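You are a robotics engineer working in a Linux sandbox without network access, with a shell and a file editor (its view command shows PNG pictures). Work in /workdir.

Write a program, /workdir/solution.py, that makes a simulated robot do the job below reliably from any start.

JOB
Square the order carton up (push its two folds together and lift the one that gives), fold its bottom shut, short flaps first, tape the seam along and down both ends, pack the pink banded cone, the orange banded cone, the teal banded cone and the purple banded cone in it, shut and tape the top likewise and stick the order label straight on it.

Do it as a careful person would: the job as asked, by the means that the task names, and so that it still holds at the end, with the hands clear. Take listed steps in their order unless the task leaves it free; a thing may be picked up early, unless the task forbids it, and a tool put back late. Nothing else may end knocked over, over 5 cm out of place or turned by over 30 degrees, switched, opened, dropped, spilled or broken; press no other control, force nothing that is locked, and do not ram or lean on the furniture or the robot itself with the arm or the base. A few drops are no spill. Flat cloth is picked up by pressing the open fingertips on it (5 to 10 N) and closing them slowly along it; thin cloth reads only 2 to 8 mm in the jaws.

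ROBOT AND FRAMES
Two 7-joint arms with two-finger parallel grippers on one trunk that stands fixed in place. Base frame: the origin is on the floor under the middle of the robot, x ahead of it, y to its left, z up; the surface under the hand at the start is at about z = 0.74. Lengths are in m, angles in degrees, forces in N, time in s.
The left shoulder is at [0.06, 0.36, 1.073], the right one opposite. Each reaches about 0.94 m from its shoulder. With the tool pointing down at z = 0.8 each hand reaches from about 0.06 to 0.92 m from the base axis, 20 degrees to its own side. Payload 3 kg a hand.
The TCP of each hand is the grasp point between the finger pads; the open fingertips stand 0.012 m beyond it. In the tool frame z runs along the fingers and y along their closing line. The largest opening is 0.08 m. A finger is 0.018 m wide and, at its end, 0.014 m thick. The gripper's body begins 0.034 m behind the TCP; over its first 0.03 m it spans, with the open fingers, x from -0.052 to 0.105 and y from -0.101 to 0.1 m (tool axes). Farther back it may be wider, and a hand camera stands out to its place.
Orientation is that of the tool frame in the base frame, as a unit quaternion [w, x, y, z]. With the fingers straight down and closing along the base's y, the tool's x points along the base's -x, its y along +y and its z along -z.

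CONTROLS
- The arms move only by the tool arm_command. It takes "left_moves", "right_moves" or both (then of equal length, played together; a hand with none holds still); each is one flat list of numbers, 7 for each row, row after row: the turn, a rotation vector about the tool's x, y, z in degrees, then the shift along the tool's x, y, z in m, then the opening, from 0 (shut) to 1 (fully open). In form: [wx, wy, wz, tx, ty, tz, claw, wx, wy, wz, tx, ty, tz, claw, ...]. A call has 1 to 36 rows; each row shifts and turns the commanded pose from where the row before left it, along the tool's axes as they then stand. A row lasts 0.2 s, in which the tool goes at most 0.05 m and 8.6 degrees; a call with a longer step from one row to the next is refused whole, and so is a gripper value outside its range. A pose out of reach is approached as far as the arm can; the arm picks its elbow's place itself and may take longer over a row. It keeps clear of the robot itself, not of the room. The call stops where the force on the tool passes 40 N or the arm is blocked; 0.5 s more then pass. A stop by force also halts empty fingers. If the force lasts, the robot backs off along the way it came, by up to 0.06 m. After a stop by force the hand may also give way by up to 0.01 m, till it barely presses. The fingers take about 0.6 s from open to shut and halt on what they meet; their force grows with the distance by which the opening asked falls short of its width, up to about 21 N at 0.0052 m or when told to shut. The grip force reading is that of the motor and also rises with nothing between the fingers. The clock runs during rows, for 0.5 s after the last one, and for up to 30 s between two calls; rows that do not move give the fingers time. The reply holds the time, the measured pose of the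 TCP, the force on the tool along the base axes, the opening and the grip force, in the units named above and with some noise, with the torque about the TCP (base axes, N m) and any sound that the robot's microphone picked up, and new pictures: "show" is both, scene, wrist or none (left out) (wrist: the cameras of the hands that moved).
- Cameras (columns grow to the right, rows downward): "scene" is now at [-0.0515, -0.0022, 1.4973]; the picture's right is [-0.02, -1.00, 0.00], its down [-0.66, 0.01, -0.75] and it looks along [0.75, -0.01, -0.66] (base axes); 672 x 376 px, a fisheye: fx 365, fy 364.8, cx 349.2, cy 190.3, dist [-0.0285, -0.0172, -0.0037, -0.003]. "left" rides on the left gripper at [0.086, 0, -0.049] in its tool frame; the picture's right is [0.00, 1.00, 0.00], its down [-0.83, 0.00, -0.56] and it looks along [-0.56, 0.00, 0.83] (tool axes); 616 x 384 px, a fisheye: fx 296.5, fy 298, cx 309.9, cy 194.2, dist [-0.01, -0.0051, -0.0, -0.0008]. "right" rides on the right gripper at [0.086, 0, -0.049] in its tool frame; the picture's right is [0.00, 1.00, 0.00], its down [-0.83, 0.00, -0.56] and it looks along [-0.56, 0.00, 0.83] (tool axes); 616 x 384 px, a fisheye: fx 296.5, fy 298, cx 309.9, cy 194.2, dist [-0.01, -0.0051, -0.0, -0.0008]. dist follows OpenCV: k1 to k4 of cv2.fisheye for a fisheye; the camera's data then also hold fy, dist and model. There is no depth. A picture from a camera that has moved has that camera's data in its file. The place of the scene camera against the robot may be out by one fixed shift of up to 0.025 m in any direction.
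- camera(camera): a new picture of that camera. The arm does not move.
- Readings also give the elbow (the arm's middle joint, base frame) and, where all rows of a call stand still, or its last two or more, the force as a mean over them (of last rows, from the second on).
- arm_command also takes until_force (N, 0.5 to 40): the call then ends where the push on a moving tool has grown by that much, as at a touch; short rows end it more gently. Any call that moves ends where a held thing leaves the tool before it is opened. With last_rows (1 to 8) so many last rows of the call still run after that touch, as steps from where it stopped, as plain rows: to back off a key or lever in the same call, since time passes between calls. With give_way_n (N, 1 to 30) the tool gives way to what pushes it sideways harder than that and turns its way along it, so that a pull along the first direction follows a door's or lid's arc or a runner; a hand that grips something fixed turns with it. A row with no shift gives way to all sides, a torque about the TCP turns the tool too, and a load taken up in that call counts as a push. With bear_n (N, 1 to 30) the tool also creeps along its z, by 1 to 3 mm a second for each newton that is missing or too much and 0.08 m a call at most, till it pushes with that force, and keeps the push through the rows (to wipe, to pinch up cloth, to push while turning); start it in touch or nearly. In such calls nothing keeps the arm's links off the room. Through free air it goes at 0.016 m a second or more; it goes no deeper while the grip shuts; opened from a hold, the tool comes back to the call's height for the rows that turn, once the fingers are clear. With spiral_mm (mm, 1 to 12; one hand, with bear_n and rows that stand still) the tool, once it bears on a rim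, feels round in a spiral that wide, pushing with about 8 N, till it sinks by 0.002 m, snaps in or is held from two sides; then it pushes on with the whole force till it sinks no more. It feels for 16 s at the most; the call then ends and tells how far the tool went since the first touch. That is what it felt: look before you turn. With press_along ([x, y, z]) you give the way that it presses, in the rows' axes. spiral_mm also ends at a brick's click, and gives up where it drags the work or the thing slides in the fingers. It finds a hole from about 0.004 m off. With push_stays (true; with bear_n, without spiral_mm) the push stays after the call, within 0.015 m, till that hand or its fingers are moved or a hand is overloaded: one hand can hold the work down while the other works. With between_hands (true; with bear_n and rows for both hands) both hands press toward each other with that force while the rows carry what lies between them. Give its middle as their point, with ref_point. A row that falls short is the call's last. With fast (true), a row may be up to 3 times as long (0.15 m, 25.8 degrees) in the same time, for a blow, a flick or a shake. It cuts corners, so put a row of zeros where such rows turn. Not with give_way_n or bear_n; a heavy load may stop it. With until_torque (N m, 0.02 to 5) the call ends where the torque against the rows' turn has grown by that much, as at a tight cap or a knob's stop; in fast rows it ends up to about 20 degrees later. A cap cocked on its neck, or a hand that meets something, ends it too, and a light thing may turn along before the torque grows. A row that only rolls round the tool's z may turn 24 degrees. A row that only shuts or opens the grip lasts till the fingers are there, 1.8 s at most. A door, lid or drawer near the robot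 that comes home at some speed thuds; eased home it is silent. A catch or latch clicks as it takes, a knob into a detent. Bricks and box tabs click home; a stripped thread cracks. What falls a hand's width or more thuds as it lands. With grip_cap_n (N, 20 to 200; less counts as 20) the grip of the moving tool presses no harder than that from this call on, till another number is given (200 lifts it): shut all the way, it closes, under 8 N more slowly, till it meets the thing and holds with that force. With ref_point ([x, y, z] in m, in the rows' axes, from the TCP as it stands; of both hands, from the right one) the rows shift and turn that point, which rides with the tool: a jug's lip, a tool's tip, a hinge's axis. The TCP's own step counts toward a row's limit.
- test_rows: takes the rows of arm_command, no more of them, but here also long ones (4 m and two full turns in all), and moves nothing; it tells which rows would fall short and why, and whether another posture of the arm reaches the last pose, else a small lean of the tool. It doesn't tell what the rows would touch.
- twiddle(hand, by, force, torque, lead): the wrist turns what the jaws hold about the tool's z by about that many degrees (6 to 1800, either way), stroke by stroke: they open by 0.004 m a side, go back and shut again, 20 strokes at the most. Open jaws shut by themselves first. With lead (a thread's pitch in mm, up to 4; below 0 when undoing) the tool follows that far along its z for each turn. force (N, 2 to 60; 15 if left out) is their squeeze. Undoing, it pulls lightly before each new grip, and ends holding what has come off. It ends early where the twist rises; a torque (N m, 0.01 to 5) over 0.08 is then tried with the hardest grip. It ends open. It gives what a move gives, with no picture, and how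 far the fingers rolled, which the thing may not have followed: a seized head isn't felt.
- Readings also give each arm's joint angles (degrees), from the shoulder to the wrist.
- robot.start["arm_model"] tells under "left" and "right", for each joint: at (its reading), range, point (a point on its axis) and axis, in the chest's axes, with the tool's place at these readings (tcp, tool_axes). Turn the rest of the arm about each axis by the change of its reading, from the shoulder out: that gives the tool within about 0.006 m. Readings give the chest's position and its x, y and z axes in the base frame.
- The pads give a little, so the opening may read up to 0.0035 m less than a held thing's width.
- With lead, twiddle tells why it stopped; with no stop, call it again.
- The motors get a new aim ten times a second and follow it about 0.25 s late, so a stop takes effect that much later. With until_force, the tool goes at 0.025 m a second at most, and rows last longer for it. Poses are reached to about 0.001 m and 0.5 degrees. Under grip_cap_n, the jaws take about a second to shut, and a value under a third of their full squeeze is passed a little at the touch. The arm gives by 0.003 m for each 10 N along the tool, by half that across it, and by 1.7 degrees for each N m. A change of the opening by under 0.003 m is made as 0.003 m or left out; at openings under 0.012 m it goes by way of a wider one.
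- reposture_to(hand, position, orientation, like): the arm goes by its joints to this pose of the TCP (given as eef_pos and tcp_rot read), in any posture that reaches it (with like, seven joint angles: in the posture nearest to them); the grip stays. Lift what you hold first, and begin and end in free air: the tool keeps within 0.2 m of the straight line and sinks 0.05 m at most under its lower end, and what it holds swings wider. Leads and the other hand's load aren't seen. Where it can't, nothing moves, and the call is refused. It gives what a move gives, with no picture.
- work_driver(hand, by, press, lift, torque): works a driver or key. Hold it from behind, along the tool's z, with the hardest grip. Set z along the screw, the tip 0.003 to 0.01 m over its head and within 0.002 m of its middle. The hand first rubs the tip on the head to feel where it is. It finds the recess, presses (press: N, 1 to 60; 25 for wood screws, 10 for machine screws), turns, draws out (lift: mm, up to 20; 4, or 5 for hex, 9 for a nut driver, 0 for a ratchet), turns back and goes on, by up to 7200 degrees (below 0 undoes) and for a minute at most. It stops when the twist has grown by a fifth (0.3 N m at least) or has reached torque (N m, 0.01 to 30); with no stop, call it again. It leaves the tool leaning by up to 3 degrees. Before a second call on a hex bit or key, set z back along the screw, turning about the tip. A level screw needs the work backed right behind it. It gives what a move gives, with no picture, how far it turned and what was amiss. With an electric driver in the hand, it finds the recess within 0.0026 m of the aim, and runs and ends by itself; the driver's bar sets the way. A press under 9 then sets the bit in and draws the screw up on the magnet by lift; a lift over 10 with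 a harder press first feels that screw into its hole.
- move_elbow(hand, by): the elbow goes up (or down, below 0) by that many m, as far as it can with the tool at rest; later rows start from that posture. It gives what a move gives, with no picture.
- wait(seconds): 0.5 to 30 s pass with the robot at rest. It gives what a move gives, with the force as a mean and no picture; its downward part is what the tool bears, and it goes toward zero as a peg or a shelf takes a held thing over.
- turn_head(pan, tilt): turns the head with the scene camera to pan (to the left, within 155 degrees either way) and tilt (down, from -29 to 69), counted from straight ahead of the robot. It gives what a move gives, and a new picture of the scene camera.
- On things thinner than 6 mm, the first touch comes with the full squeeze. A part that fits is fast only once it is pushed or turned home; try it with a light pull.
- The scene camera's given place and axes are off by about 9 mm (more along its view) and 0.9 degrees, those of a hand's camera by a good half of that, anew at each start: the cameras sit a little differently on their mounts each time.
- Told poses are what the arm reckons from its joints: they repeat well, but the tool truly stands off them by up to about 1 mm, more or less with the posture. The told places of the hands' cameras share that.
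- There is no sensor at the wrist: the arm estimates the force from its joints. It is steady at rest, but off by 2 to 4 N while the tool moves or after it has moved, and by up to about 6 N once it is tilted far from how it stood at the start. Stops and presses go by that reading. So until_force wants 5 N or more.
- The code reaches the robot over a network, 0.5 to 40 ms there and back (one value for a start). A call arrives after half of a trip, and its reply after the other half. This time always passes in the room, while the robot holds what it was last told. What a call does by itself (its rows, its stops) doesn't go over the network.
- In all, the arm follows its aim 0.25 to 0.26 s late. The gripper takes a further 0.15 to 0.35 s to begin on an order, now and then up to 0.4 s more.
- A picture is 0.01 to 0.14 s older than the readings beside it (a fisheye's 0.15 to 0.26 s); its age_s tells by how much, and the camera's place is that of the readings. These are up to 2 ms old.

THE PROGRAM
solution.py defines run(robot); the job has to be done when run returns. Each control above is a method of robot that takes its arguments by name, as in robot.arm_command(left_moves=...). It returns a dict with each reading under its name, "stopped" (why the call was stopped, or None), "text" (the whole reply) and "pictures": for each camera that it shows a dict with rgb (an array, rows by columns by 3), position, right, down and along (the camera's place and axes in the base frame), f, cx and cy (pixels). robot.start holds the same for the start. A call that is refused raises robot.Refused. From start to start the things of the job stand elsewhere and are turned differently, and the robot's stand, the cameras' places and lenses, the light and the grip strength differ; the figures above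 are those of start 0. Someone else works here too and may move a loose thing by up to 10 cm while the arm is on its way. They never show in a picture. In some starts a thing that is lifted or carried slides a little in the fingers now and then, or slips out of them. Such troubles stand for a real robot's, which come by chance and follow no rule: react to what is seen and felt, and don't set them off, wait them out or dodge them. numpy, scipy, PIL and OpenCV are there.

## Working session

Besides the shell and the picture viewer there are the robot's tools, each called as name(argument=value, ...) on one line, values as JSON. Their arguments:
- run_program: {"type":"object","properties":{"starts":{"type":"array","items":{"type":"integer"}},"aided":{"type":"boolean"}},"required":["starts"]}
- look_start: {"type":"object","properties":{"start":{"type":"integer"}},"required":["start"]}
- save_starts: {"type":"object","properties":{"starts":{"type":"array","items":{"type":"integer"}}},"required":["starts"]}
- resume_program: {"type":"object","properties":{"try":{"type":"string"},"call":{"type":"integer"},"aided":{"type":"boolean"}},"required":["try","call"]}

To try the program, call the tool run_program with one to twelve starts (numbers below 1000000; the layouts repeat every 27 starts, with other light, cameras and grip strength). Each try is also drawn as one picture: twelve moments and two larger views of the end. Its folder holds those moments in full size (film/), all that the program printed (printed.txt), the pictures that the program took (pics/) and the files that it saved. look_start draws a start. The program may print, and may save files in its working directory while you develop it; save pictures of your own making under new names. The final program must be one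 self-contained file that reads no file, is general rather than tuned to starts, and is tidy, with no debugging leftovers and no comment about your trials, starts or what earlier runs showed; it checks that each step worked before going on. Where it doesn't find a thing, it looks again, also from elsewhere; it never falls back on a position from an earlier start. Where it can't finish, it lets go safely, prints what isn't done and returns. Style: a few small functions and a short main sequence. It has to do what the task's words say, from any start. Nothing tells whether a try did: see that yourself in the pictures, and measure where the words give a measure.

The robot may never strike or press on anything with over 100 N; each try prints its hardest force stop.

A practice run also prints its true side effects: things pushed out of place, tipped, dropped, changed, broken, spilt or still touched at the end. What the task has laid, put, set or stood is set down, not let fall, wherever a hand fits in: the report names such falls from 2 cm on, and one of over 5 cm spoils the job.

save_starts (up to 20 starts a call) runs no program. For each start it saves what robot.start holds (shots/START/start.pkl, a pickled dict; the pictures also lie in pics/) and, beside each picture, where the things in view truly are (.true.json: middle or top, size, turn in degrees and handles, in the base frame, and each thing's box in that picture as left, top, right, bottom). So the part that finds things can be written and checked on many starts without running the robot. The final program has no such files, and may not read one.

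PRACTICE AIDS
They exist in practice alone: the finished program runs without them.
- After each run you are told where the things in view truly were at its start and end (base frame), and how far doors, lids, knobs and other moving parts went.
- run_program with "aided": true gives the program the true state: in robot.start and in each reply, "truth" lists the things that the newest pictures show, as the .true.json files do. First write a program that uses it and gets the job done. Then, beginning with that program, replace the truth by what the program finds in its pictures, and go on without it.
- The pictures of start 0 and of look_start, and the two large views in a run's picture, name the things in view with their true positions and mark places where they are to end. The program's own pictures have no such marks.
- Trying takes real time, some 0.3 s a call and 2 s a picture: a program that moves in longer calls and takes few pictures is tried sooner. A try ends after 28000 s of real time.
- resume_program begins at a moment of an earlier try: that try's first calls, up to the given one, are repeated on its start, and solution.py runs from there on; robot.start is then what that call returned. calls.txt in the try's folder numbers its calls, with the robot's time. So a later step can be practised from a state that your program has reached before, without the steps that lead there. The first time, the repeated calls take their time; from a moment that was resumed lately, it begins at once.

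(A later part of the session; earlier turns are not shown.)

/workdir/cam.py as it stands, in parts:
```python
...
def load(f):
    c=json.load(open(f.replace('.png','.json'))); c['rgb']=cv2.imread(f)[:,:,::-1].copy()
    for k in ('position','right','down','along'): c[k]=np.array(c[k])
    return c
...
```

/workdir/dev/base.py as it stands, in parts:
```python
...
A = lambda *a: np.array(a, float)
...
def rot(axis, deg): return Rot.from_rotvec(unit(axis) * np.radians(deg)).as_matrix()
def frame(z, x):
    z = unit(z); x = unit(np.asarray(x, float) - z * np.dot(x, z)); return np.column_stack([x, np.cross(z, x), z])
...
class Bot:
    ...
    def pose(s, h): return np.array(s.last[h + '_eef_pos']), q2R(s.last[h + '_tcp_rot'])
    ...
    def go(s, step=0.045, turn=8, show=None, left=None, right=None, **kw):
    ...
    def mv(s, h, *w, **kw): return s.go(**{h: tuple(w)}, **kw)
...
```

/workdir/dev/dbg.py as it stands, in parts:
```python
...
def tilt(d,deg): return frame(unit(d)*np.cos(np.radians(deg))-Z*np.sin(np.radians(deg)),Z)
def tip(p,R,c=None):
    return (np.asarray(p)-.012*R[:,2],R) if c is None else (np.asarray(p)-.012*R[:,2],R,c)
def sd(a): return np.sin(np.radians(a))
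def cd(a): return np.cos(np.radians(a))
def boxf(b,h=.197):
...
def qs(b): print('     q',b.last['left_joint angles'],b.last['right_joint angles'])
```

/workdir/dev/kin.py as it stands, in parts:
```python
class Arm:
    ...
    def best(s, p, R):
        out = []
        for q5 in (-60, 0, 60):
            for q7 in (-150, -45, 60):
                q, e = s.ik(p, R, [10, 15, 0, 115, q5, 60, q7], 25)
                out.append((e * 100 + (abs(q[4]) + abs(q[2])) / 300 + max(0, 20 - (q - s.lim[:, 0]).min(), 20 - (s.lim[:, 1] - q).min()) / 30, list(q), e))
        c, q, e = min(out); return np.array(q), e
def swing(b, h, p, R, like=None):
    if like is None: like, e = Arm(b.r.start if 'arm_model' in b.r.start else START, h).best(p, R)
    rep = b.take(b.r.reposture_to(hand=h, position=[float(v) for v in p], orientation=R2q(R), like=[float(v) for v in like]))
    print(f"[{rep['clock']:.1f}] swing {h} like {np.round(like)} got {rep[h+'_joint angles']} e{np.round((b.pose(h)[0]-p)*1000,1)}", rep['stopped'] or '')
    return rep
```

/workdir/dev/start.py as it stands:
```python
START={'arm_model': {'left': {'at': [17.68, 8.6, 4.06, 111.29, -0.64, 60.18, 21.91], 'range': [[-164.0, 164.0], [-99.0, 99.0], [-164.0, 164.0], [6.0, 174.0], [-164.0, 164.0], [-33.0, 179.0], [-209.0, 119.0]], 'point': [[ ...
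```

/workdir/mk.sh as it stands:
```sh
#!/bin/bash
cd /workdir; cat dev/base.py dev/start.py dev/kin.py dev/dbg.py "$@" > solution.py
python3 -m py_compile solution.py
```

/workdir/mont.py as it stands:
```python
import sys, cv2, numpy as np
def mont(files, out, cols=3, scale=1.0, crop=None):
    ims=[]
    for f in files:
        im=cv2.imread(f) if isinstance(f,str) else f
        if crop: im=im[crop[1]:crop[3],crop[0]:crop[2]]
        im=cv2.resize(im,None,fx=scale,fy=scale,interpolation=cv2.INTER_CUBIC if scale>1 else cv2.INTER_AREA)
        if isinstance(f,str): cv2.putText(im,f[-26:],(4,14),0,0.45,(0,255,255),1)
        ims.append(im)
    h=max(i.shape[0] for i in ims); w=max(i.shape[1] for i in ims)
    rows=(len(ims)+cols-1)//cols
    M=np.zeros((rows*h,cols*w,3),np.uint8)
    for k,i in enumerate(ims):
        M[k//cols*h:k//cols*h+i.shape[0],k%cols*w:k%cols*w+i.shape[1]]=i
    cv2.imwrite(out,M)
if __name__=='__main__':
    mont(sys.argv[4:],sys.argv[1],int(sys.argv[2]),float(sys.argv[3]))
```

```bash
cd /workdir && head -26 runs/018_start16/printed.txt | cut -c1-170; python3 mont.py v/a.png 3 0.7 $(ls runs/018_start16/pics/*scene.png | head -6)
```

```text
[139.5] l p[0.6205 0.3589 1.1191] e[ 0.5 -1.1 -0.9] a0.1 F[ 0.9 -1.1  0.4] o0.08 g0.1  
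[139.5] r p[ 0.6199 -0.0999  1.1193] e[-0.1  0.1 -0.7] a0.1 F[-0.7  0.2  0.6] o0.08 g0.0  
     bbf=-53.0 btf=0.3 bw=100.1 fbf=-53.4 lbf=-0.0 lw=79.9 rbf=-0.0 rw=79.9 [0.643, 0.081, 0.931] 180.0
     box [0.63  0.082 0.937] -0.5
[143.5] r p[0.7072 0.0811 1.056 ] e[-1.8 -0.2  1. ] a0.5 F[-0.1 -1.2 -0.6] o0.08 g0.1  
[144.6] r p[0.7102 0.0813 1.0054] e[1.2 0.  0.4] a0.6 F[-0.2 -0.9 -0.1] o0.08 g0.0  
[146.8] r p[0.6531 0.0841 0.9724] e[ 6.9  2.3 38.4] a4.1 F[-1.9  0.7  3.7] o0.08 g0.2 stopped in row 8 (right hand): the force on the tool passed its limit at 49 N (the r
     bbf=-52.9 btf=-0.7 bw=100.2 fbf=-53.3 ftf=1.1 lbf=0.3 ltf=-1.0 lw=79.8 rbf=-0.0 rw=79.8 [0.595, 0.084, 0.931] -178.0
     box [0.582  0.0845 0.937 ] 1.9
[147.9] r p[0.6541 0.0844 1.0919] e[ 1.   0.3 -0.5] a0.7 F[ 1.4 -0.4  0.6] o0.08 g0.0  
     bbf=-52.9 bw=100.2 fbf=-53.3 ftf=1.1 lbf=0.3 ltf=-1.0 lw=79.8 rbf=-0.0 rw=79.8 [0.595, 0.084, 0.931] -178.0
     box [0.582  0.0845 0.937 ] 1.9
[149.1] r p[0.5508 0.0808 1.0544] e[-0.2 -1.9 -0.6] a0.5 F[1.1 0.1 1.1] o0.08 g0.2  
[150.0] r p[0.5509 0.0842 1.0051] e[-0.1  1.5  0.1] a0.3 F[-0.6  0.6  1.1] o0.08 g0.1  
[152.2] r p[0.6195 0.085  0.9597] e[ 5.7  2.8 25.7] a4.9 F[-1.2 -3.  38. ] o0.08 g0.1  
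     bbf=-52.9 btf=-2.7 bw=99.9 fbf=-53.2 ftf=3.2 lbf=29.1 lw=80.0 rbf=-17.8 rtf=1.0 rw=80.0 None None
     box [0.6035 0.085  0.937 ] 1.6
[153.5] r p[0.6244 0.0836 1.0531] e[  4.9  -1.4 -26.6] a5.1 F[ 0.5 -0.2 -1. ] o0.08 g0.1  
     bbf=-52.7 bw=99.9 fbf=-53.0 ftf=1.3 lbf=7.5 ltf=-1.0 lw=80.1 rbf=-4.0 rw=80.1 [0.599, 0.085, 0.931] -178.0
     box [0.5865 0.0855 0.937 ] 1.9
[156.2] r p[ 0.6213 -0.1992  1.1197] e[ 1.3  0.8 -0.3] a0.3 F[-0.4 -0.1  0.2] o0.08 g0.2  
[161.5] swing left like [ -4.  10.  -0. 115.  46.  67.  62.] got [-7.7, 9.6, 4.4, 115.4, 45.5, 66.8, 62.7] e[0.4 0.2 0.4] 
[166.5] swing right like [ 14.  11.   0. 116.  52.  55.  73.] got [18.4, 10.6, -4.2, 115.5, 53.1, 55.1, 72.5] e[-0.2 -0.4  0.1] 
     bbf=-52.7 btf=-1.2 bw=99.9 fbf=-53.0 ftf=1.3 lbf=7.5 lw=80.1 rbf=-4.0 [0.599, 0.085, 0.931] -178.0
     box [0.5865 0.0855 0.937 ] 1.9
[167.7] l p[0.5804 0.2529 0.9559] e[-0.9 -0.5 -0. ] a0.4 F[2.  1.  0.4] o0.08 g0.1  
```

View /workdir/v/a.png

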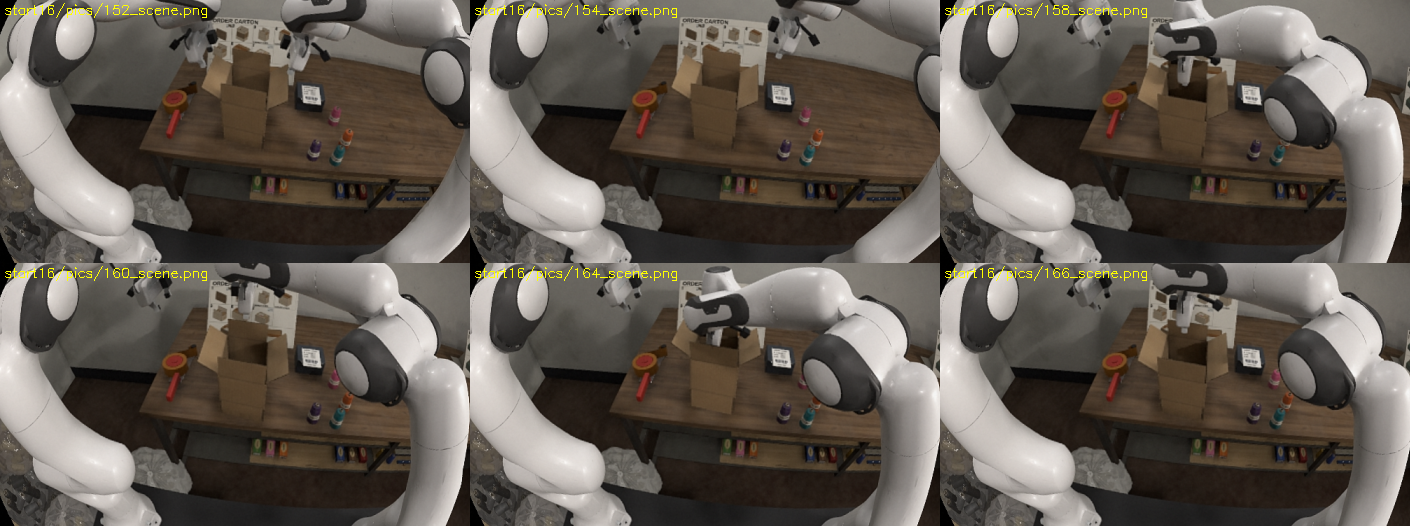

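```bash
cd /workdir && cat > dev/e8.py <<'EOF'
def ff(b):
    r=b.r.wait(seconds=.5); print('     F',r['left_force'],r['right_force'])
def run(robot):
    b = Bot(robot)
    b.go(left=(A(.62,.3,1.12),),right=(A(.55,-.1,1.12),))
    c,s,t=boxf(b)
    RL,RR=frame(-Z,t),frame(-Z,-t)
    def at(a,r=.058,dz=0,o=0):
        v=s*(.105-r*sd(a)+.002*cd(a)+.054+o)+Z*(-.004+r*cd(a)+.002*sd(a)+dz)
        return tip(c+v,RL,1),tip(c+v*A(-1,-1,1),RR,1)
    def both(P,**k): b.go(left=[p[0] for p in P],right=[p[1] for p in P],**k)
    both([at(0,dz=.05,o=.012)]); both([at(0,o=.012)]); qs(b); ff(b)
    for aa in ((0,15,30),(45,60),(75,90),(105,),(115,)):
        both([at(a,.058-.01*min(1,a/60)) for a in aa],step=.02); ff(b); boxf(b)
    both([at(90,.05,.1,.03)],step=.02); ff(b); boxf(b)
EOF
./mk.sh dev/e8.py
```

```text
(no output)
```

resume_program(try="017_start16", call=120, aided=true)

```text
start 16: the program ran to its end; ended at 159 s after 23 calls; force stops 2, the hardest at 46 N; side effects: none; picture: runs/019_start16/film.png
truly, at the start (base frame, m): pink banded cone middle [0.682, -0.276, 0.787], turned -107.0 degrees; order carton inside top [0.6, 0.175, 0.818], turned -90.0 degrees; orange banded cone middle [0.563, -0.308, 0.787], turned 139.0 degrees; teal banded cone middle [0.482, -0.264, 0.787], turned 120.0 degrees; purple banded cone middle [0.495, -0.177, 0.787], turned -10.0 degrees; order label middle [0.765, -0.175, 0.815], turned -90.0 degrees; order carton left wall middle [0.655, 0.205, 0.748], turned to 2.0 degrees (shut 90.0, open 0.0); order carton left bottom flap middle [0.56, 0.205, 0.748], turned to 0.0 degrees (shut 90.0, open 0.0); order carton front bottom flap middle [0.556, 0.175, 0.742], turned to 0.0 degrees (shut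 90.0, open 0.0); order carton back wall middle [0.655, 0.025, 0.751], turned to 178.0 degrees (shut 90.0, open 0.0); order carton back bottom flap middle [0.556, 0.025, 0.751], turned to 0.0 degrees (shut 90.0, open 0.0); order carton left top flap middle [0.75, 0.205, 0.748], turned to 0.0 degrees (shut 90.0, open 0.0); order carton front top flap middle [0.754, 0.175, 0.742], turned to 0.0 degrees (shut 90.0, open 0.0); order carton right wall middle [0.655, -0.005, 0.744], turned to 2.0 degrees (shut 90.0, open 0.0); order carton right bottom flap middle [0.56, -0.005, 0.744], turned to -0.0 degrees (shut 90.0, open 0.0); order carton back top flap middle [0.754, 0.025, 0.751], turned to 0.0 degrees (shut 90.0, open 0.0)
truly, at the end (base frame, m): order carton middle [0.644, 0.158, 0.876], turned 177.0 degrees; pink banded cone middle [0.682, -0.276, 0.787], turned -107.0 degrees; order carton inside top [0.639, 0.081, 0.931], turned 177.0 degrees; orange banded cone middle [0.563, -0.308, 0.787], turned 139.0 degrees; teal banded cone middle [0.482, -0.264, 0.787], turned 120.0 degrees; purple banded cone middle [0.495, -0.177, 0.787], turned -10.0 degrees; order label middle [0.765, -0.175, 0.815], turned -90.0 degrees; order carton left bottom flap middle [0.711, 0.08, 0.96], turned to 46.3 degrees (shut 90.0, open 0.0); order carton right bottom flap middle [0.553, 0.083, 0.96], turned to 46.3 degrees (shut 90.0, open 0.0); order carton left wall middle [0.739, 0.076, 0.876], turned to 84.2 degrees (shut 90.0, open 0.0); order carton right wall middle [0.525, 0.087, 0.876], turned to 84.2 degrees (shut 90.0, open 0.0); order carton front bottom flap middle [0.645, 0.188, 0.96], turned to -53.3 degrees (shut 90.0, open 0.0); order carton back bottom flap middle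 [0.619, -0.025, 0.96], turned to -52.9 degrees (shut 90.0, open 0.0); order carton back wall middle [0.62, 0.006, 0.876], turned to 95.8 degrees (shut 90.0, open 0.0); order carton left top flap middle [0.739, 0.075, 0.782], turned to -1.0 degrees (shut 90.0, open 0.0); order carton right top flap middle [0.526, 0.088, 0.782], turned to 0.9 degrees (shut 90.0, open 0.0)
truly, parts that move: order carton left wall turns from 90 (shut) to 0 (open) degrees: 2 at the start, 2 to 85 on the way, 84.2 at the end; order carton left bottom flap turns from 90 (shut) to 0 (open) degrees: 0 at the start, 0 to 82.3 on the way, 46.3 at the end; order carton front bottom flap turns from 90 (shut) to 0 (open) degrees: 0 at the start, -53.4 to 0 on the way, -53.3 at the end; order carton back wall turns from 90 (shut) to 0 (open) degrees: 178 at the start, 95 to 178 on the way, 95.8 at the end; order carton back bottom flap turns from 90 (shut) to 0 (open) degrees: 0 at the start, -53 to 0 on the way, -52.9 at the end; order carton left top flap turns from 90 (shut) to 0 (open) degrees: 0 at the start, -1 to 0 on the way, -1 at the end; order carton front top flap turns from 90 (shut) to 0 (open) degrees: 0 at the start, 0 to 0.6 on the way, 0.6 at the end; order carton right wall turns from 90 (shut) to 0 (open) degrees: 2 at the start, 2 to 85 on the way, 84.2 at the end
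 3.1] a0.5 F[-4.3 -0.1  7.2] o0.0794 g0.0  
     F [4.1, -1.3, 2.5] [-4.0, -0.3, 7.3]
     bbf=-53.0 bw=98.2 fbf=-53.4 lbf=30.2 ltf=-1.0 lw=81.8 rbf=30.1 rtf=1.0 rw=81.8 [0.64, 0.08, 0.931] 177.0
     box [0.6295 0.081  0.937 ] -3.2
[147.6] l p[0.7477 0.0808 0.9725] e[-0.7 -0.1  1.8] a0.3 F[ 1.7 -1.   6. ] o0.08 g0.1  
[147.6] r p[0.5129 0.0831 0.9708] e[ 1.3 -0.   0.1] a0.4 F[-0.5 -1.   4.8] o0.08 g0.0  
     F [1.7, -0.9, 6.0] [-0.7, -1.9, 4.5]
     bbf=-52.9 bw=97.5 fbf=-53.4 lbf=60.2 ltf=-1.0 lw=82.5 rbf=61.7 rtf=1.0 rw=82.5 [0.639, 0.08, 0.931] 177.0
     box [0.6295 0.081  0.937 ] -3.8
[150.0] l p[0.7416 0.0811 0.9539] e[0.6 0.1 6.9] a0.5 F[ 3.1 -1.6 15.1] o0.0794 g0.1  
[150.0] r p[0.5185 0.0851 0.9531] e[-0.5  2.1  6.1] a1.0 F[-3.3 -1.1 17.4] o0.0794 g0.0  
     F [3.0, -2.2, 14.6] [-2.6, 0.6, 16.3]
     bbf=-52.9 bw=96.1 fbf=-53.4 lbf=80.9 ltf=-1.0 lw=83.9 rbf=80.8 rtf=0.9 rw=83.9 [0.638, 0.081, 0.931] 176.0
     box [0.6295 0.082  0.937 ] -4.3
[152.3] l p[0.7438 0.0811 0.9535] e[ 1.7  0.1 19. ] a1.6 F[-1.5 -1.   3.4] o0.08 g0.3 stopped in row 1 (left hand): the force on the tool passed its limit at 45 N (the readings are from after the  
[152.3] r p[0.5214 0.0867 0.9519] e[ 3.5  3.7 17.4] a2.7 F[-1.9  0.   4.1] o0.08 g0.0 stopped in row 1 (left hand): the force on the tool passed its limit at 45 N (the readings are from after the  
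     F [0.1, -1.6, 4.2] [0.5, -0.3, 3.9]
     bbf=-52.9 bw=95.4 fbf=-53.3 lbf=81.5 ltf=-1.0 lw=84.6 rbf=81.5 rtf=0.9 rw=84.6 [0.639, 0.082, 0.931] 176.0
     box [0.6315 0.0825 0.937 ] -4.6
[154.5] l p[0.7443 0.0802 0.9528] e[-0.3 -0.7 26.3] a1.5 F[-0.5  0.   4. ] o0.08 g0.0 stopped in row 2 (left hand): the force on the tool passed its limit at 46 N (the readings are from after the  
[154.5] r p[0.5235 0.0858 0.951 ] e[ 8.1  2.7 24.5] a3.5 F[0.6 1.1 1.4] o0.08 g0.1 stopped in row 2 (left hand): the force on the tool passed its limit at 46 N (the readings are from after the  
     F [-1.9, 0.3, 5.1] [0.7, 0.4, 2.6]
     bbf=-52.9 bw=95.0 fbf=-53.3 lbf=82.3 ltf=-1.0 lw=85.0 rbf=82.1 rtf=0.9 rw=85.0 [0.639, 0.081, 0.931] 176.0
     box [0.6325 0.0815 0.937 ] -4.0
[158.0] l p[0.7688 0.0807 1.0448] e[-0.2 -0.  -2.2] a0.4 F[ 0.5 -2.   1. ] o0.08 g0.0  
[158.0] r p[0.4916 0.0837 1.0446] e[ 0.6  0.4 -2.4] a0.9 F[-0.9  0.6 -0.1] o0.08 g0.1  
     F [0.5, -2.0, 1.0] [-0.8, 0.6, -0.2]
     bbf=-52.9 bw=95.8 fbf=-53.3 lbf=46.3 ltf=-1.0 lw=84.2 rbf=46.3 rtf=0.9 rw=84.2 [0.639, 0.081, 0.931] 177.0
     box [0.632 0.082 0.937] -3.2
```

```bash
cd /workdir && head -10 runs/019_start16/printed.txt | cut -c1-130; tail -1 runs/019_start16/calls.txt; cat >> dev/dbg.py <<'EOF'
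def ff(b):
    r=b.r.wait(seconds=.5); print('     F',r['left_force'],r['right_force'])
EOF
cat > dev/e9.py <<'EOF'
def run(robot):
    b = Bot(robot)
    b.go(left=(A(.62,.35,1.12),),right=(A(.55,-.1,1.12),))
    c,s,t=boxf(b)
    RH=frame(-Z*cd(8)+t*sd(8),-t); RL=tilt(-t,42); RR=tilt(t,42)
    swing(b,'left',c+t*.2+Z*.1,RL)
    h=c-t*.035
    b.mv('right',*tip(h+Z*.07,RH,1)); b.mv('right',*tip(h+Z*.055,RH,1)); b.mv('right',*tip(h+Z*.014,RH,1),step=.01); ff(b); boxf(b)
    def lf(a,sg,r=.055,o=0):
        v=sg*t*(.075-r*sd(a)+(.008+o)*cd(a))+Z*(r*cd(a)+(.008+o)*sd(a))
        return tip(c+v+s*.04*sg,RL if sg>0 else RR,1)
    b.mv('left',*tip(c+s*.04+t*.17+Z*.01,RL,1))
    b.go(left=[lf(a,1) for a in (-65,-45,-30,-15,0)],step=.02); ff(b); boxf(b)
    b.mv('right',*tip(h-Z*.004,RH,1),step=.01,until_force=10); ff(b); boxf(b)
    for aa in ((15,30),(45,60),(75,88)):
        b.go(left=[lf(a,1,.055-.008*a/90) for a in aa],step=.02); ff(b); boxf(b)
    b.mv('right',*tip(h+Z*.1-t*.05,RH,1)); boxf(b)
    swing(b,'right',c-t*.2+Z*.1,RR); boxf(b)
    b.mv('right',*tip(c-s*.04-t*.17+Z*.01,RR,1))
    b.go(right=[lf(a,-1) for a in (-65,-45,-30,-15,0)],step=.02); ff(b); boxf(b)
    b.go(right=[lf(a,-1,.055-.008*a/90) for a in (15,30,45,60,75,88)],step=.02); ff(b); boxf(b)
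    b.go(left=(b.pose('left')[0]+t*.08+Z*.1,),right=(b.pose('right')[0]-t*.08+Z*.1,)); boxf(b)
EOF
./mk.sh dev/e9.py
```

```text
[138.7] l p[0.6196 0.3006 1.1201] e[-0.4  0.6  0.1] a0.1 F[ 0.4 -0.6  0.1] o0.08 g0.1  
[138.7] r p[ 0.5497 -0.0995  1.1205] e[-0.3  0.5  0.5] a0.1 F[-0.3  0.5  1.7] o0.08 g0.0  
     bbf=-53.0 btf=0.3 bw=100.1 fbf=-53.4 lbf=-0.0 lw=79.9 rbf=-0.0 rw=79.9 [0.643, 0.081, 0.931] 180.0
     box [0.63  0.082 0.937] -0.5
[141.2] l p[0.7945 0.0892 1.0559] e[-8.5  8.8  2.9] a0.9 F[ 1.  -1.4  1. ] o0.08 g0.1  
[141.2] r p[0.4575 0.0835 1.0529] e[ 0.5 -0.1 -0.1] a0.3 F[-1.3 -0.9  1.2] o0.08 g0.0  
[142.3] l p[0.8033 0.0806 1.0034] e[0.3 0.2 0.4] a0.4 F[-0.8 -1.8 -0.4] o0.08 g0.1  
[142.3] r p[0.4569 0.0835 1.0033] e[-0.1 -0.1  0.3] a0.3 F[-1.  -0.8 -0.3] o0.08 g0.0  
     q [18.2, 62.7, 7.7, 30.0, -6.9, 87.5, -68.9] [32.5, 12.5, 16.5, 113.2, -4.2, 55.0, -38.4]
     F [-1.1, -1.7, -0.1] [-1.2, -0.9, -0.2]
143 159.1 s camera
```

resume_program(try="019_start16", call=143, aided=true)

```text
start 16: the program ran to its end; ended at 196 s after 37 calls; force stops 2, the hardest at 46 N; side effects: none; picture: runs/020_start16/film.png
truly, at the start (base frame, m): pink banded cone middle [0.682, -0.276, 0.787], turned -107.0 degrees; order carton inside top [0.6, 0.175, 0.818], turned -90.0 degrees; orange banded cone middle [0.563, -0.308, 0.787], turned 139.0 degrees; teal banded cone middle [0.482, -0.264, 0.787], turned 120.0 degrees; purple banded cone middle [0.495, -0.177, 0.787], turned -10.0 degrees; order label middle [0.765, -0.175, 0.815], turned -90.0 degrees; order carton left wall middle [0.655, 0.205, 0.748], turned to 2.0 degrees (shut 90.0, open 0.0); order carton left bottom flap middle [0.56, 0.205, 0.748], turned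 to 0.0 degrees (shut 90.0, open 0.0); order carton front bottom flap middle [0.556, 0.175, 0.742], turned to 0.0 degrees (shut 90.0, open 0.0); order carton back wall middle [0.655, 0.025, 0.751], turned to 178.0 degrees (shut 90.0, open 0.0); order carton back bottom flap middle [0.556, 0.025, 0.751], turned to 0.0 degrees (shut 90.0, open 0.0); order carton left top flap middle [0.75, 0.205, 0.748], turned to 0.0 degrees (shut 90.0, open 0.0); order carton front top flap middle [0.754, 0.175, 0.742], turned to 0.0 degrees (shut 90.0, open 0.0); order carton right wall middle [0.655, -0.005, 0.744], turned to 2.0 degrees (shut 90.0, open 0.0); order carton right bottom flap middle [0.56, -0.005, 0.744], turned to -0.0 degrees (shut 90.0, open 0.0); order carton back top flap middle [0.754, 0.025, 0.751], turned to 0.0 degrees (shut 90.0, open 0.0)
truly, at the end (base frame, m): order carton middle [0.631, 0.049, 0.89], turned 163.0 degrees; pink banded cone middle [0.682, -0.276, 0.787], turned -107.0 degrees; order carton inside top [0.611, -0.016, 0.825], turned 163.0 degrees; orange banded cone middle [0.563, -0.308, 0.787], turned 139.0 degrees; teal banded cone middle [0.482, -0.264, 0.787], turned 120.0 degrees; purple banded cone middle [0.495, -0.177, 0.787], turned -10.0 degrees; order label middle [0.765, -0.175, 0.815], turned -90.0 degrees; order carton front bottom flap middle [0.604, -0.038, 0.923], turned to -24.0 degrees (shut 90.0, open 0.0); order carton front top flap middle [0.659, 0.142, 0.872], turned to 0.6 degrees (shut 90.0, open 0.0); order carton left bottom flap middle [0.647, -0.056, 0.854], turned to 36.3 degrees (shut 90.0, open 0.0); order carton right bottom flap middle [0.476, -0.009, 0.833], turned to 32.5 degrees (shut 90.0, open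 0.0); order carton left wall middle [0.689, 0.019, 0.826], turned to 56.1 degrees (shut 90.0, open 0.0); order carton right wall middle [0.485, 0.081, 0.828], turned to 56.1 degrees (shut 90.0, open 0.0); order carton right top flap middle [0.512, 0.171, 0.811], turned to -0.5 degrees (shut 90.0, open 0.0); order carton back bottom flap middle [0.517, -0.039, 0.758], turned to -36.8 degrees (shut 90.0, open 0.0); order carton back wall middle [0.544, 0.051, 0.764], turned to 123.9 degrees (shut 90.0, open 0.0)
truly, parts that move: order carton left wall turns from 90 (shut) to 0 (open) degrees: 2 at the start, 2 to 88.7 on the way, 56.1 at the end; order carton left bottom flap turns from 90 (shut) to 0 (open) degrees: 0 at the start, 0 to 82.3 on the way, 36.3 at the end; order carton front bottom flap turns from 90 (shut) to 0 (open) degrees: 0 at the start, -53.4 to 5.1 on the way, -24 at the end; order carton back wall turns from 90 (shut) to 0 (open) degrees: 178 at the start, 91.3 to 178 on the way, 123.9 at the end; order carton back bottom flap turns from 90 (shut) to 0 (open) degrees: 0 at the start, -65.3 to 0 on the way, -36.8 at the end; order carton left top flap turns from 90 (shut) to 0 (open) degrees: 0 at the start, -1 to 0 on the way, -1 at the end; order carton front top flap turns from 90 (shut) to 0 (open) degrees: 0 at the start, 0 to 0.9 on the way, 0.6 at the end; order carton right wall turns from 90 (shut) to 0 (open) degrees: 2 at the start, 2 to 88.7 on the way, 56.1 at the end
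  F [3.0, 2.0, 2.0] [-1.3, 0.0, 2.8]
     bbf=-52.6 btf=1.1 bw=93.5 fbf=-6.6 lbf=78.2 ltf=-1.0 lw=86.5 rbf=46.3 rw=86.5 [0.608, 0.074, 0.931] -179.0
     box [0.604 0.074 0.937] 1.1
[177.3] l p[0.6748 0.1447 0.9944] e[-0.5  0.7  0. ] a0.3 F[2.7 2.7 0.7] o0.08 g0.1  
     F [2.7, 2.6, 0.8] [-0.6, 0.3, 2.9]
     bbf=-52.6 btf=1.5 bw=91.5 fbf=5.1 lbf=75.5 ltf=-1.0 lw=88.5 rbf=46.2 rw=88.5 [0.592, 0.046, 0.931] -165.0
     box [0.5905 0.046  0.937 ] 14.6
[179.3] l p[0.6747 0.1246 0.9775] e[0.4 0.3 0.7] a0.3 F[1.5 3.4 2.7] o0.08 g0.1  
     F [1.5, 3.4, 2.6] [-1.4, -1.8, 4.4]
     bbf=-52.5 bw=91.3 fbf=4.8 ftf=0.9 lbf=72.2 ltf=-1.0 lw=88.7 rbf=46.1 rw=88.7 [0.592, 0.022, 0.931] -164.0
     box [0.5905 0.0215 0.937 ] 16.6
[181.3] l p[0.6736 0.1159 0.9538] e[-0.2 -0.5 -0.9] a0.3 F[1.2 3.2 1. ] o0.08 g0.1  
     F [1.0, 2.8, 1.2] [-0.4, -1.8, 4.0]
     bbf=-52.5 bw=93.9 fbf=-4.2 ftf=0.6 lbf=70.0 ltf=-1.0 lw=86.1 rbf=46.1 rw=86.1 [0.597, 0.007, 0.931] -161.0
     box [0.592  0.0055 0.937 ] 19.4
[183.5] r p[ 0.6278 -0.0043  1.0472] e[ 0.2  0.8 -1.7] a0.7 F[-2.2 -0.3  0.2] o0.08 g0.0  
     bbf=-52.5 bw=95.8 fbf=-13.2 ftf=0.6 lbf=46.3 ltf=-1.0 lw=84.2 rbf=46.1 rw=84.2 [0.595, 0.003, 0.931] -162.0
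     box [0.588  0.0005 0.937 ] 18.3
[187.3] swing right like [ 14.  10.   0. 118.  61.  55.  68.] got [14.6, 9.6, -1.1, 118.3, 61.0, 54.9, 67.8] e[ 0.1  0.5 -0.2] 
     bbf=-52.5 bw=95.8 fbf=-13.2 ftf=0.6 lbf=46.3 ltf=-1.0 lw=84.2 rbf=46.1 rw=84.2 [0.595, 0.003, 0.931] -162.0
     box [0.588  0.0005 0.937 ] 18.3
[188.4] r p[ 0.5824 -0.0959  0.9556] e[-0.5 -0.8  0.6] a0.3 F[-6.   0.2  0.5] o0.08 g0.1  
[190.4] r p[ 0.588  -0.0081  0.9994] e[ 0.7  0.1 -0.6] a0.5 F[-5.  -2.   0.7] o0.08 g0.0  
     F [4.0, 1.9, -0.6] [-4.8, -2.1, 0.4]
     bbf=-42.6 bw=128.4 fbf=-27.6 ftf=0.6 lbf=40.2 ltf=-1.0 lw=51.6 rbf=22.1 rw=51.6 [0.692, 0.01, 0.934] 169.0
     box [0.645 0.042 0.937] -11.1
[193.2] r p[0.5905 0.0455 0.9582] e[ 0.3 -1.1  3.5] a1.0 F[-9.7 -3.2  6.2] o0.08 g0.0  
     F [4.5, 2.0, -0.5] [-9.6, -3.2, 6.5]
     bbf=-43.7 bw=152.7 fbf=-28.2 ftf=0.6 lbf=28.1 ltf=-1.0 lw=27.2 rbf=22.9 rw=27.2 [0.694, 0.008, 0.906] 160.0
     box [0.6535 0.101  0.937 ] -13.2
[196.1] l p[0.6791 0.1952 1.0534] e[ 0.3 -1.  -0.3] a0.2 F[3.2 0.6 1.3] o0.08 g0.0  
[196.1] r p[ 0.5887 -0.0332  1.0549] e[ 2.3  1.2 -3.3] a0.9 F[-4.9  2.2 -0.1] o0.08 g0.0  
     bbf=-36.8 fbf=-24.0 ftf=0.6 lbf=36.3 ltf=-1.0 lw=56.1 rbf=32.5 rtf=-0.5 rw=56.1 [0.611, -0.016, 0.825] 163.0
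     box [0.603  0.1035 0.937 ] -17.2
```

```bash
cd /workdir && cat > dev/off.py <<'EOF'
import pickle
for f in ('base','start','kin','dbg'): exec(open('/workdir/dev/%s.py'%f).read())
L,R_=Arm(START,'left'),Arm(START,'right')
T0=pickle.load(open('/workdir/truth0.pkl','rb'))
EOF
python3 - <<'EOF'
exec(open('/workdir/dev/off.py').read())
for xc,yc in ((.62,.1),(.62,.0),(.55,.1),(.45,.1)):
  for az in (0,30,54):
    for tl in (15,35):
        e=rot(Z,-az)@-Y
        out=[]
        for arm,d in ((L,e),(R_,-e)):
            R=frame(d*cd(tl)-Z*sd(tl),-Z); p=A(xc,yc,.905)-d*.15
            q,er=arm.best(p,R); out.append('%s %.3f'%(np.round(q),er))
        print(xc,yc,az,tl,*out)
for s,t in T0.items():
    g=t.get('red tape gun',{}).get('centre'); f=t.get('label feeder',{}).get('centre') or t.get('order label',{}).get('centre'); c=t.get('order carton inside',{})
    print(s,'gun',g and g[:2],'feed',f and f[:2],'carton',c.get('top',[0])[:2],c.get('yaw'))
EOF
```

```text
0.62 0.1 0 15 [  -8.   31.   -0.  115.   75.   82. -146.] 0.000 [  14.   32.    0.  113.   93.   70. -144.] 0.000
0.62 0.1 0 35 [  -3.   23.   -0.  119.   65.   64. -137.] 0.000 [  19.   27.    0.  114.   79.   52. -131.] 0.000
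0.62 0.1 30 15 [  -5.   58.    0.   66.   56.  108. -135.] 0.000 [  27.   18.   -0.  136.  139.   54. -163.] 0.000
0.62 0.1 30 35 [  -1.   47.    0.   78.   44.   91. -136.] 0.000 [  33.   16.    0.  130.  127.   28. -146.] 0.000
0.62 0.1 54 15 [ -16.   72.   39.   51.   15.  113. -126.] 0.070 [  42.   15.   -0.  141. -160.   51. -183.] 0.072
0.62 0.1 54 35 [   0.   67.    7.   42.   28.  112. -137.] 0.037 [  36.   15.    4.  129. -160.   19. -189.] 0.047
0.62 0.0 0 15 [   3.   30.    0.  116.   84.   76. -145.] 0.000 [   3.   30.    0.  116.   84.   76. -146.] 0.000
0.62 0.0 0 35 [   9.   24.   -0.  118.   73.   58. -135.] 0.000 [   9.   24.   -0.  119.   73.   58. -135.] 0.000
0.62 0.0 30 15 [   3.   58.    0.   68.   62.  102. -132.] 0.000 [  14.   14.    0.  143.  126.   60. -161.] 0.000
0.62 0.0 30 35 [   7.   48.    0.   77.   49.   86. -131.] 0.000 [  21.   10.    0.  139.  116.   35. -146.] 0.000
0.62 0.0 54 15 [  -9.   72.   38.   50.   18.  108. -123.] 0.077 [  30.    8.    0.  152.  160.   55. -178.] 0.073
0.62 0.0 54 35 [   0.   65.   23.   50.   19.  100. -129.] 0.044 [ -54.   41.   76.  142. -160.   27.  115.] 0.027
0.55 0.1 0 15 [  -9.   23.    0.  129.   75.   81. -152.] 0.000 [  16.   24.    0.  127.   97.   69. -150.] 0.000
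0.55 0.1 0 35 [  -3.   14.    0.  133.   67.   62. -142.] 0.000 [  22.   19.    0.  127.   85.   49. -137.] 0.000
0.55 0.1 30 15 [  -5.   45.    0.   90.   54.  102. -143.] 0.000 [  31.   11.    0.  147.  146.   56. -167.] 0.000
0.55 0.1 30 35 [  -1.   35.    0.   99.   45.   85. -141.] 0.000 [  37.    9.    0.  140.  137.   28. -154.] 0.000
0.55 0.1 54 15 [  -0.   78.    3.   30.   47.  130. -131.] 0.005 [  49.    9.   -0.  150. -160.   54. -186.] 0.028
0.55 0.1 54 35 [   4.   56.    0.   61.   34.  107. -143.] 0.000 [  45.    8.    0.  139. -160.   23. -193.] 0.003
0.45 0.1 0 15 [ -11.   12.   -0.  146.   74.   80. -159.] 0.000 [  20.   14.    0.  144.  103.   68. -157.] 0.000
0.45 0.1 0 35 [  -3.    2.   -0.  151.   70.   61. -148.] 0.000 [  28.    7.    0.  143.   94.   46. -143.] 0.000
0.45 0.1 30 15 [  -5.   31.    0.  114.   53.   96. -152.] 0.000 [  40.    2.    0.  161.  157.   59. -173.] 0.000
0.45 0.1 30 35 [  -0.   21.    0.  122.   46.   78. -148.] 0.000 [  45.   -1.    0.  152.  154.   28. -165.] 0.000
0.45 0.1 54 15 [   3.   48.    0.   84.   41.  113. -149.] 0.000 [  63.    3.    0.  160. -150.   60. -189.] 0.000
0.45 0.1 54 35 [   6.   35.   -0.   97.   33.   94. -150.] 0.000 [  56.   -1.    0.  152. -145.   29. -199.] 0.000
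0 gun [0.549, 0.434] feed [0.71, -0.153] carton [0.523, 0.246] -102.0
1 gun [0.524, 0.422] feed [0.674, -0.103] carton [0.47, 0.175] -63.0
2 gun [0.615, 0.429] feed [0.659, -0.127] carton [0.525, 0.224] -82.0
3 gun [0.713, 0.419] feed [0.767, -0.092] carton [0.597, 0.216] -86.0
4 gun [0.638, 0.273] feed [0.716, -0.272] carton [0.559, 0.003] -55.0
5 gun None feed [0.737, -0.144] carton [0.605, 0.129] -115.0
6 gun None feed [0.743, -0.155] carton [0.459, 0.168] -70.0
7 gun None feed [0.808, -0.359] carton [0.584, 0.044] -77.0
8 gun [0.664, 0.392] feed [0.827, -0.198] carton [0.676, 0.176] -104.0
9 gun [0.657, 0.328] feed [0.739, -0.197] carton [0.614, 0.083] -116.0
10 gun None feed [0.59, -0.106] carton [0.455, 0.2] -79.0
11 gun [0.617, 0.289] feed [0.713, -0.316] carton [0.495, 0.058] -60.0
12 gun None feed [0.635, -0.149] carton [0.473, 0.18] -94.0
13 gun None feed [0.645, -0.065] carton [0.549, 0.302] -100.0
14 gun [0.655, 0.424] feed [0.818, -0.111] carton [0.63, 0.201] -79.0
15 gun None feed [0.636, -0.207] carton [0.516, 0.137] -88.0
16 gun None feed [0.765, -0.175] carton [0.6, 0.175] -90.0
17 gun None feed [0.711, -0.159] carton [0.498, 0.253] -103.0
18 gun None feed [0.625, -0.055] carton [0.402, 0.271] -93.0
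19 gun None feed [0.77, -0.173] carton [0.646, 0.192] -97.0
20 gun [0.608, 0.435] feed [0.683, -0.109] carton [0.454, 0.202] -76.0
21 gun None feed [0.719, -0.094] carton [0.528, 0.203] -77.0
22 gun [0.637, 0.325] feed [0.666, -0.231] carton [0.538, 0.113] -88.0
23 gun [0.577, 0.434] feed [0.642, -0.113] carton [0.404, 0.194] -84.0
24 gun [0.661, 0.414] feed [0.766, -0.14] carton [0.54, 0.222] -91.0
25 gun [0.604, 0.407] feed [0.754, -0.17] carton [0.664, 0.194] -83.0
26 gun None feed [0.67, -0.054] carton [0.473, 0.186] -118.0
```

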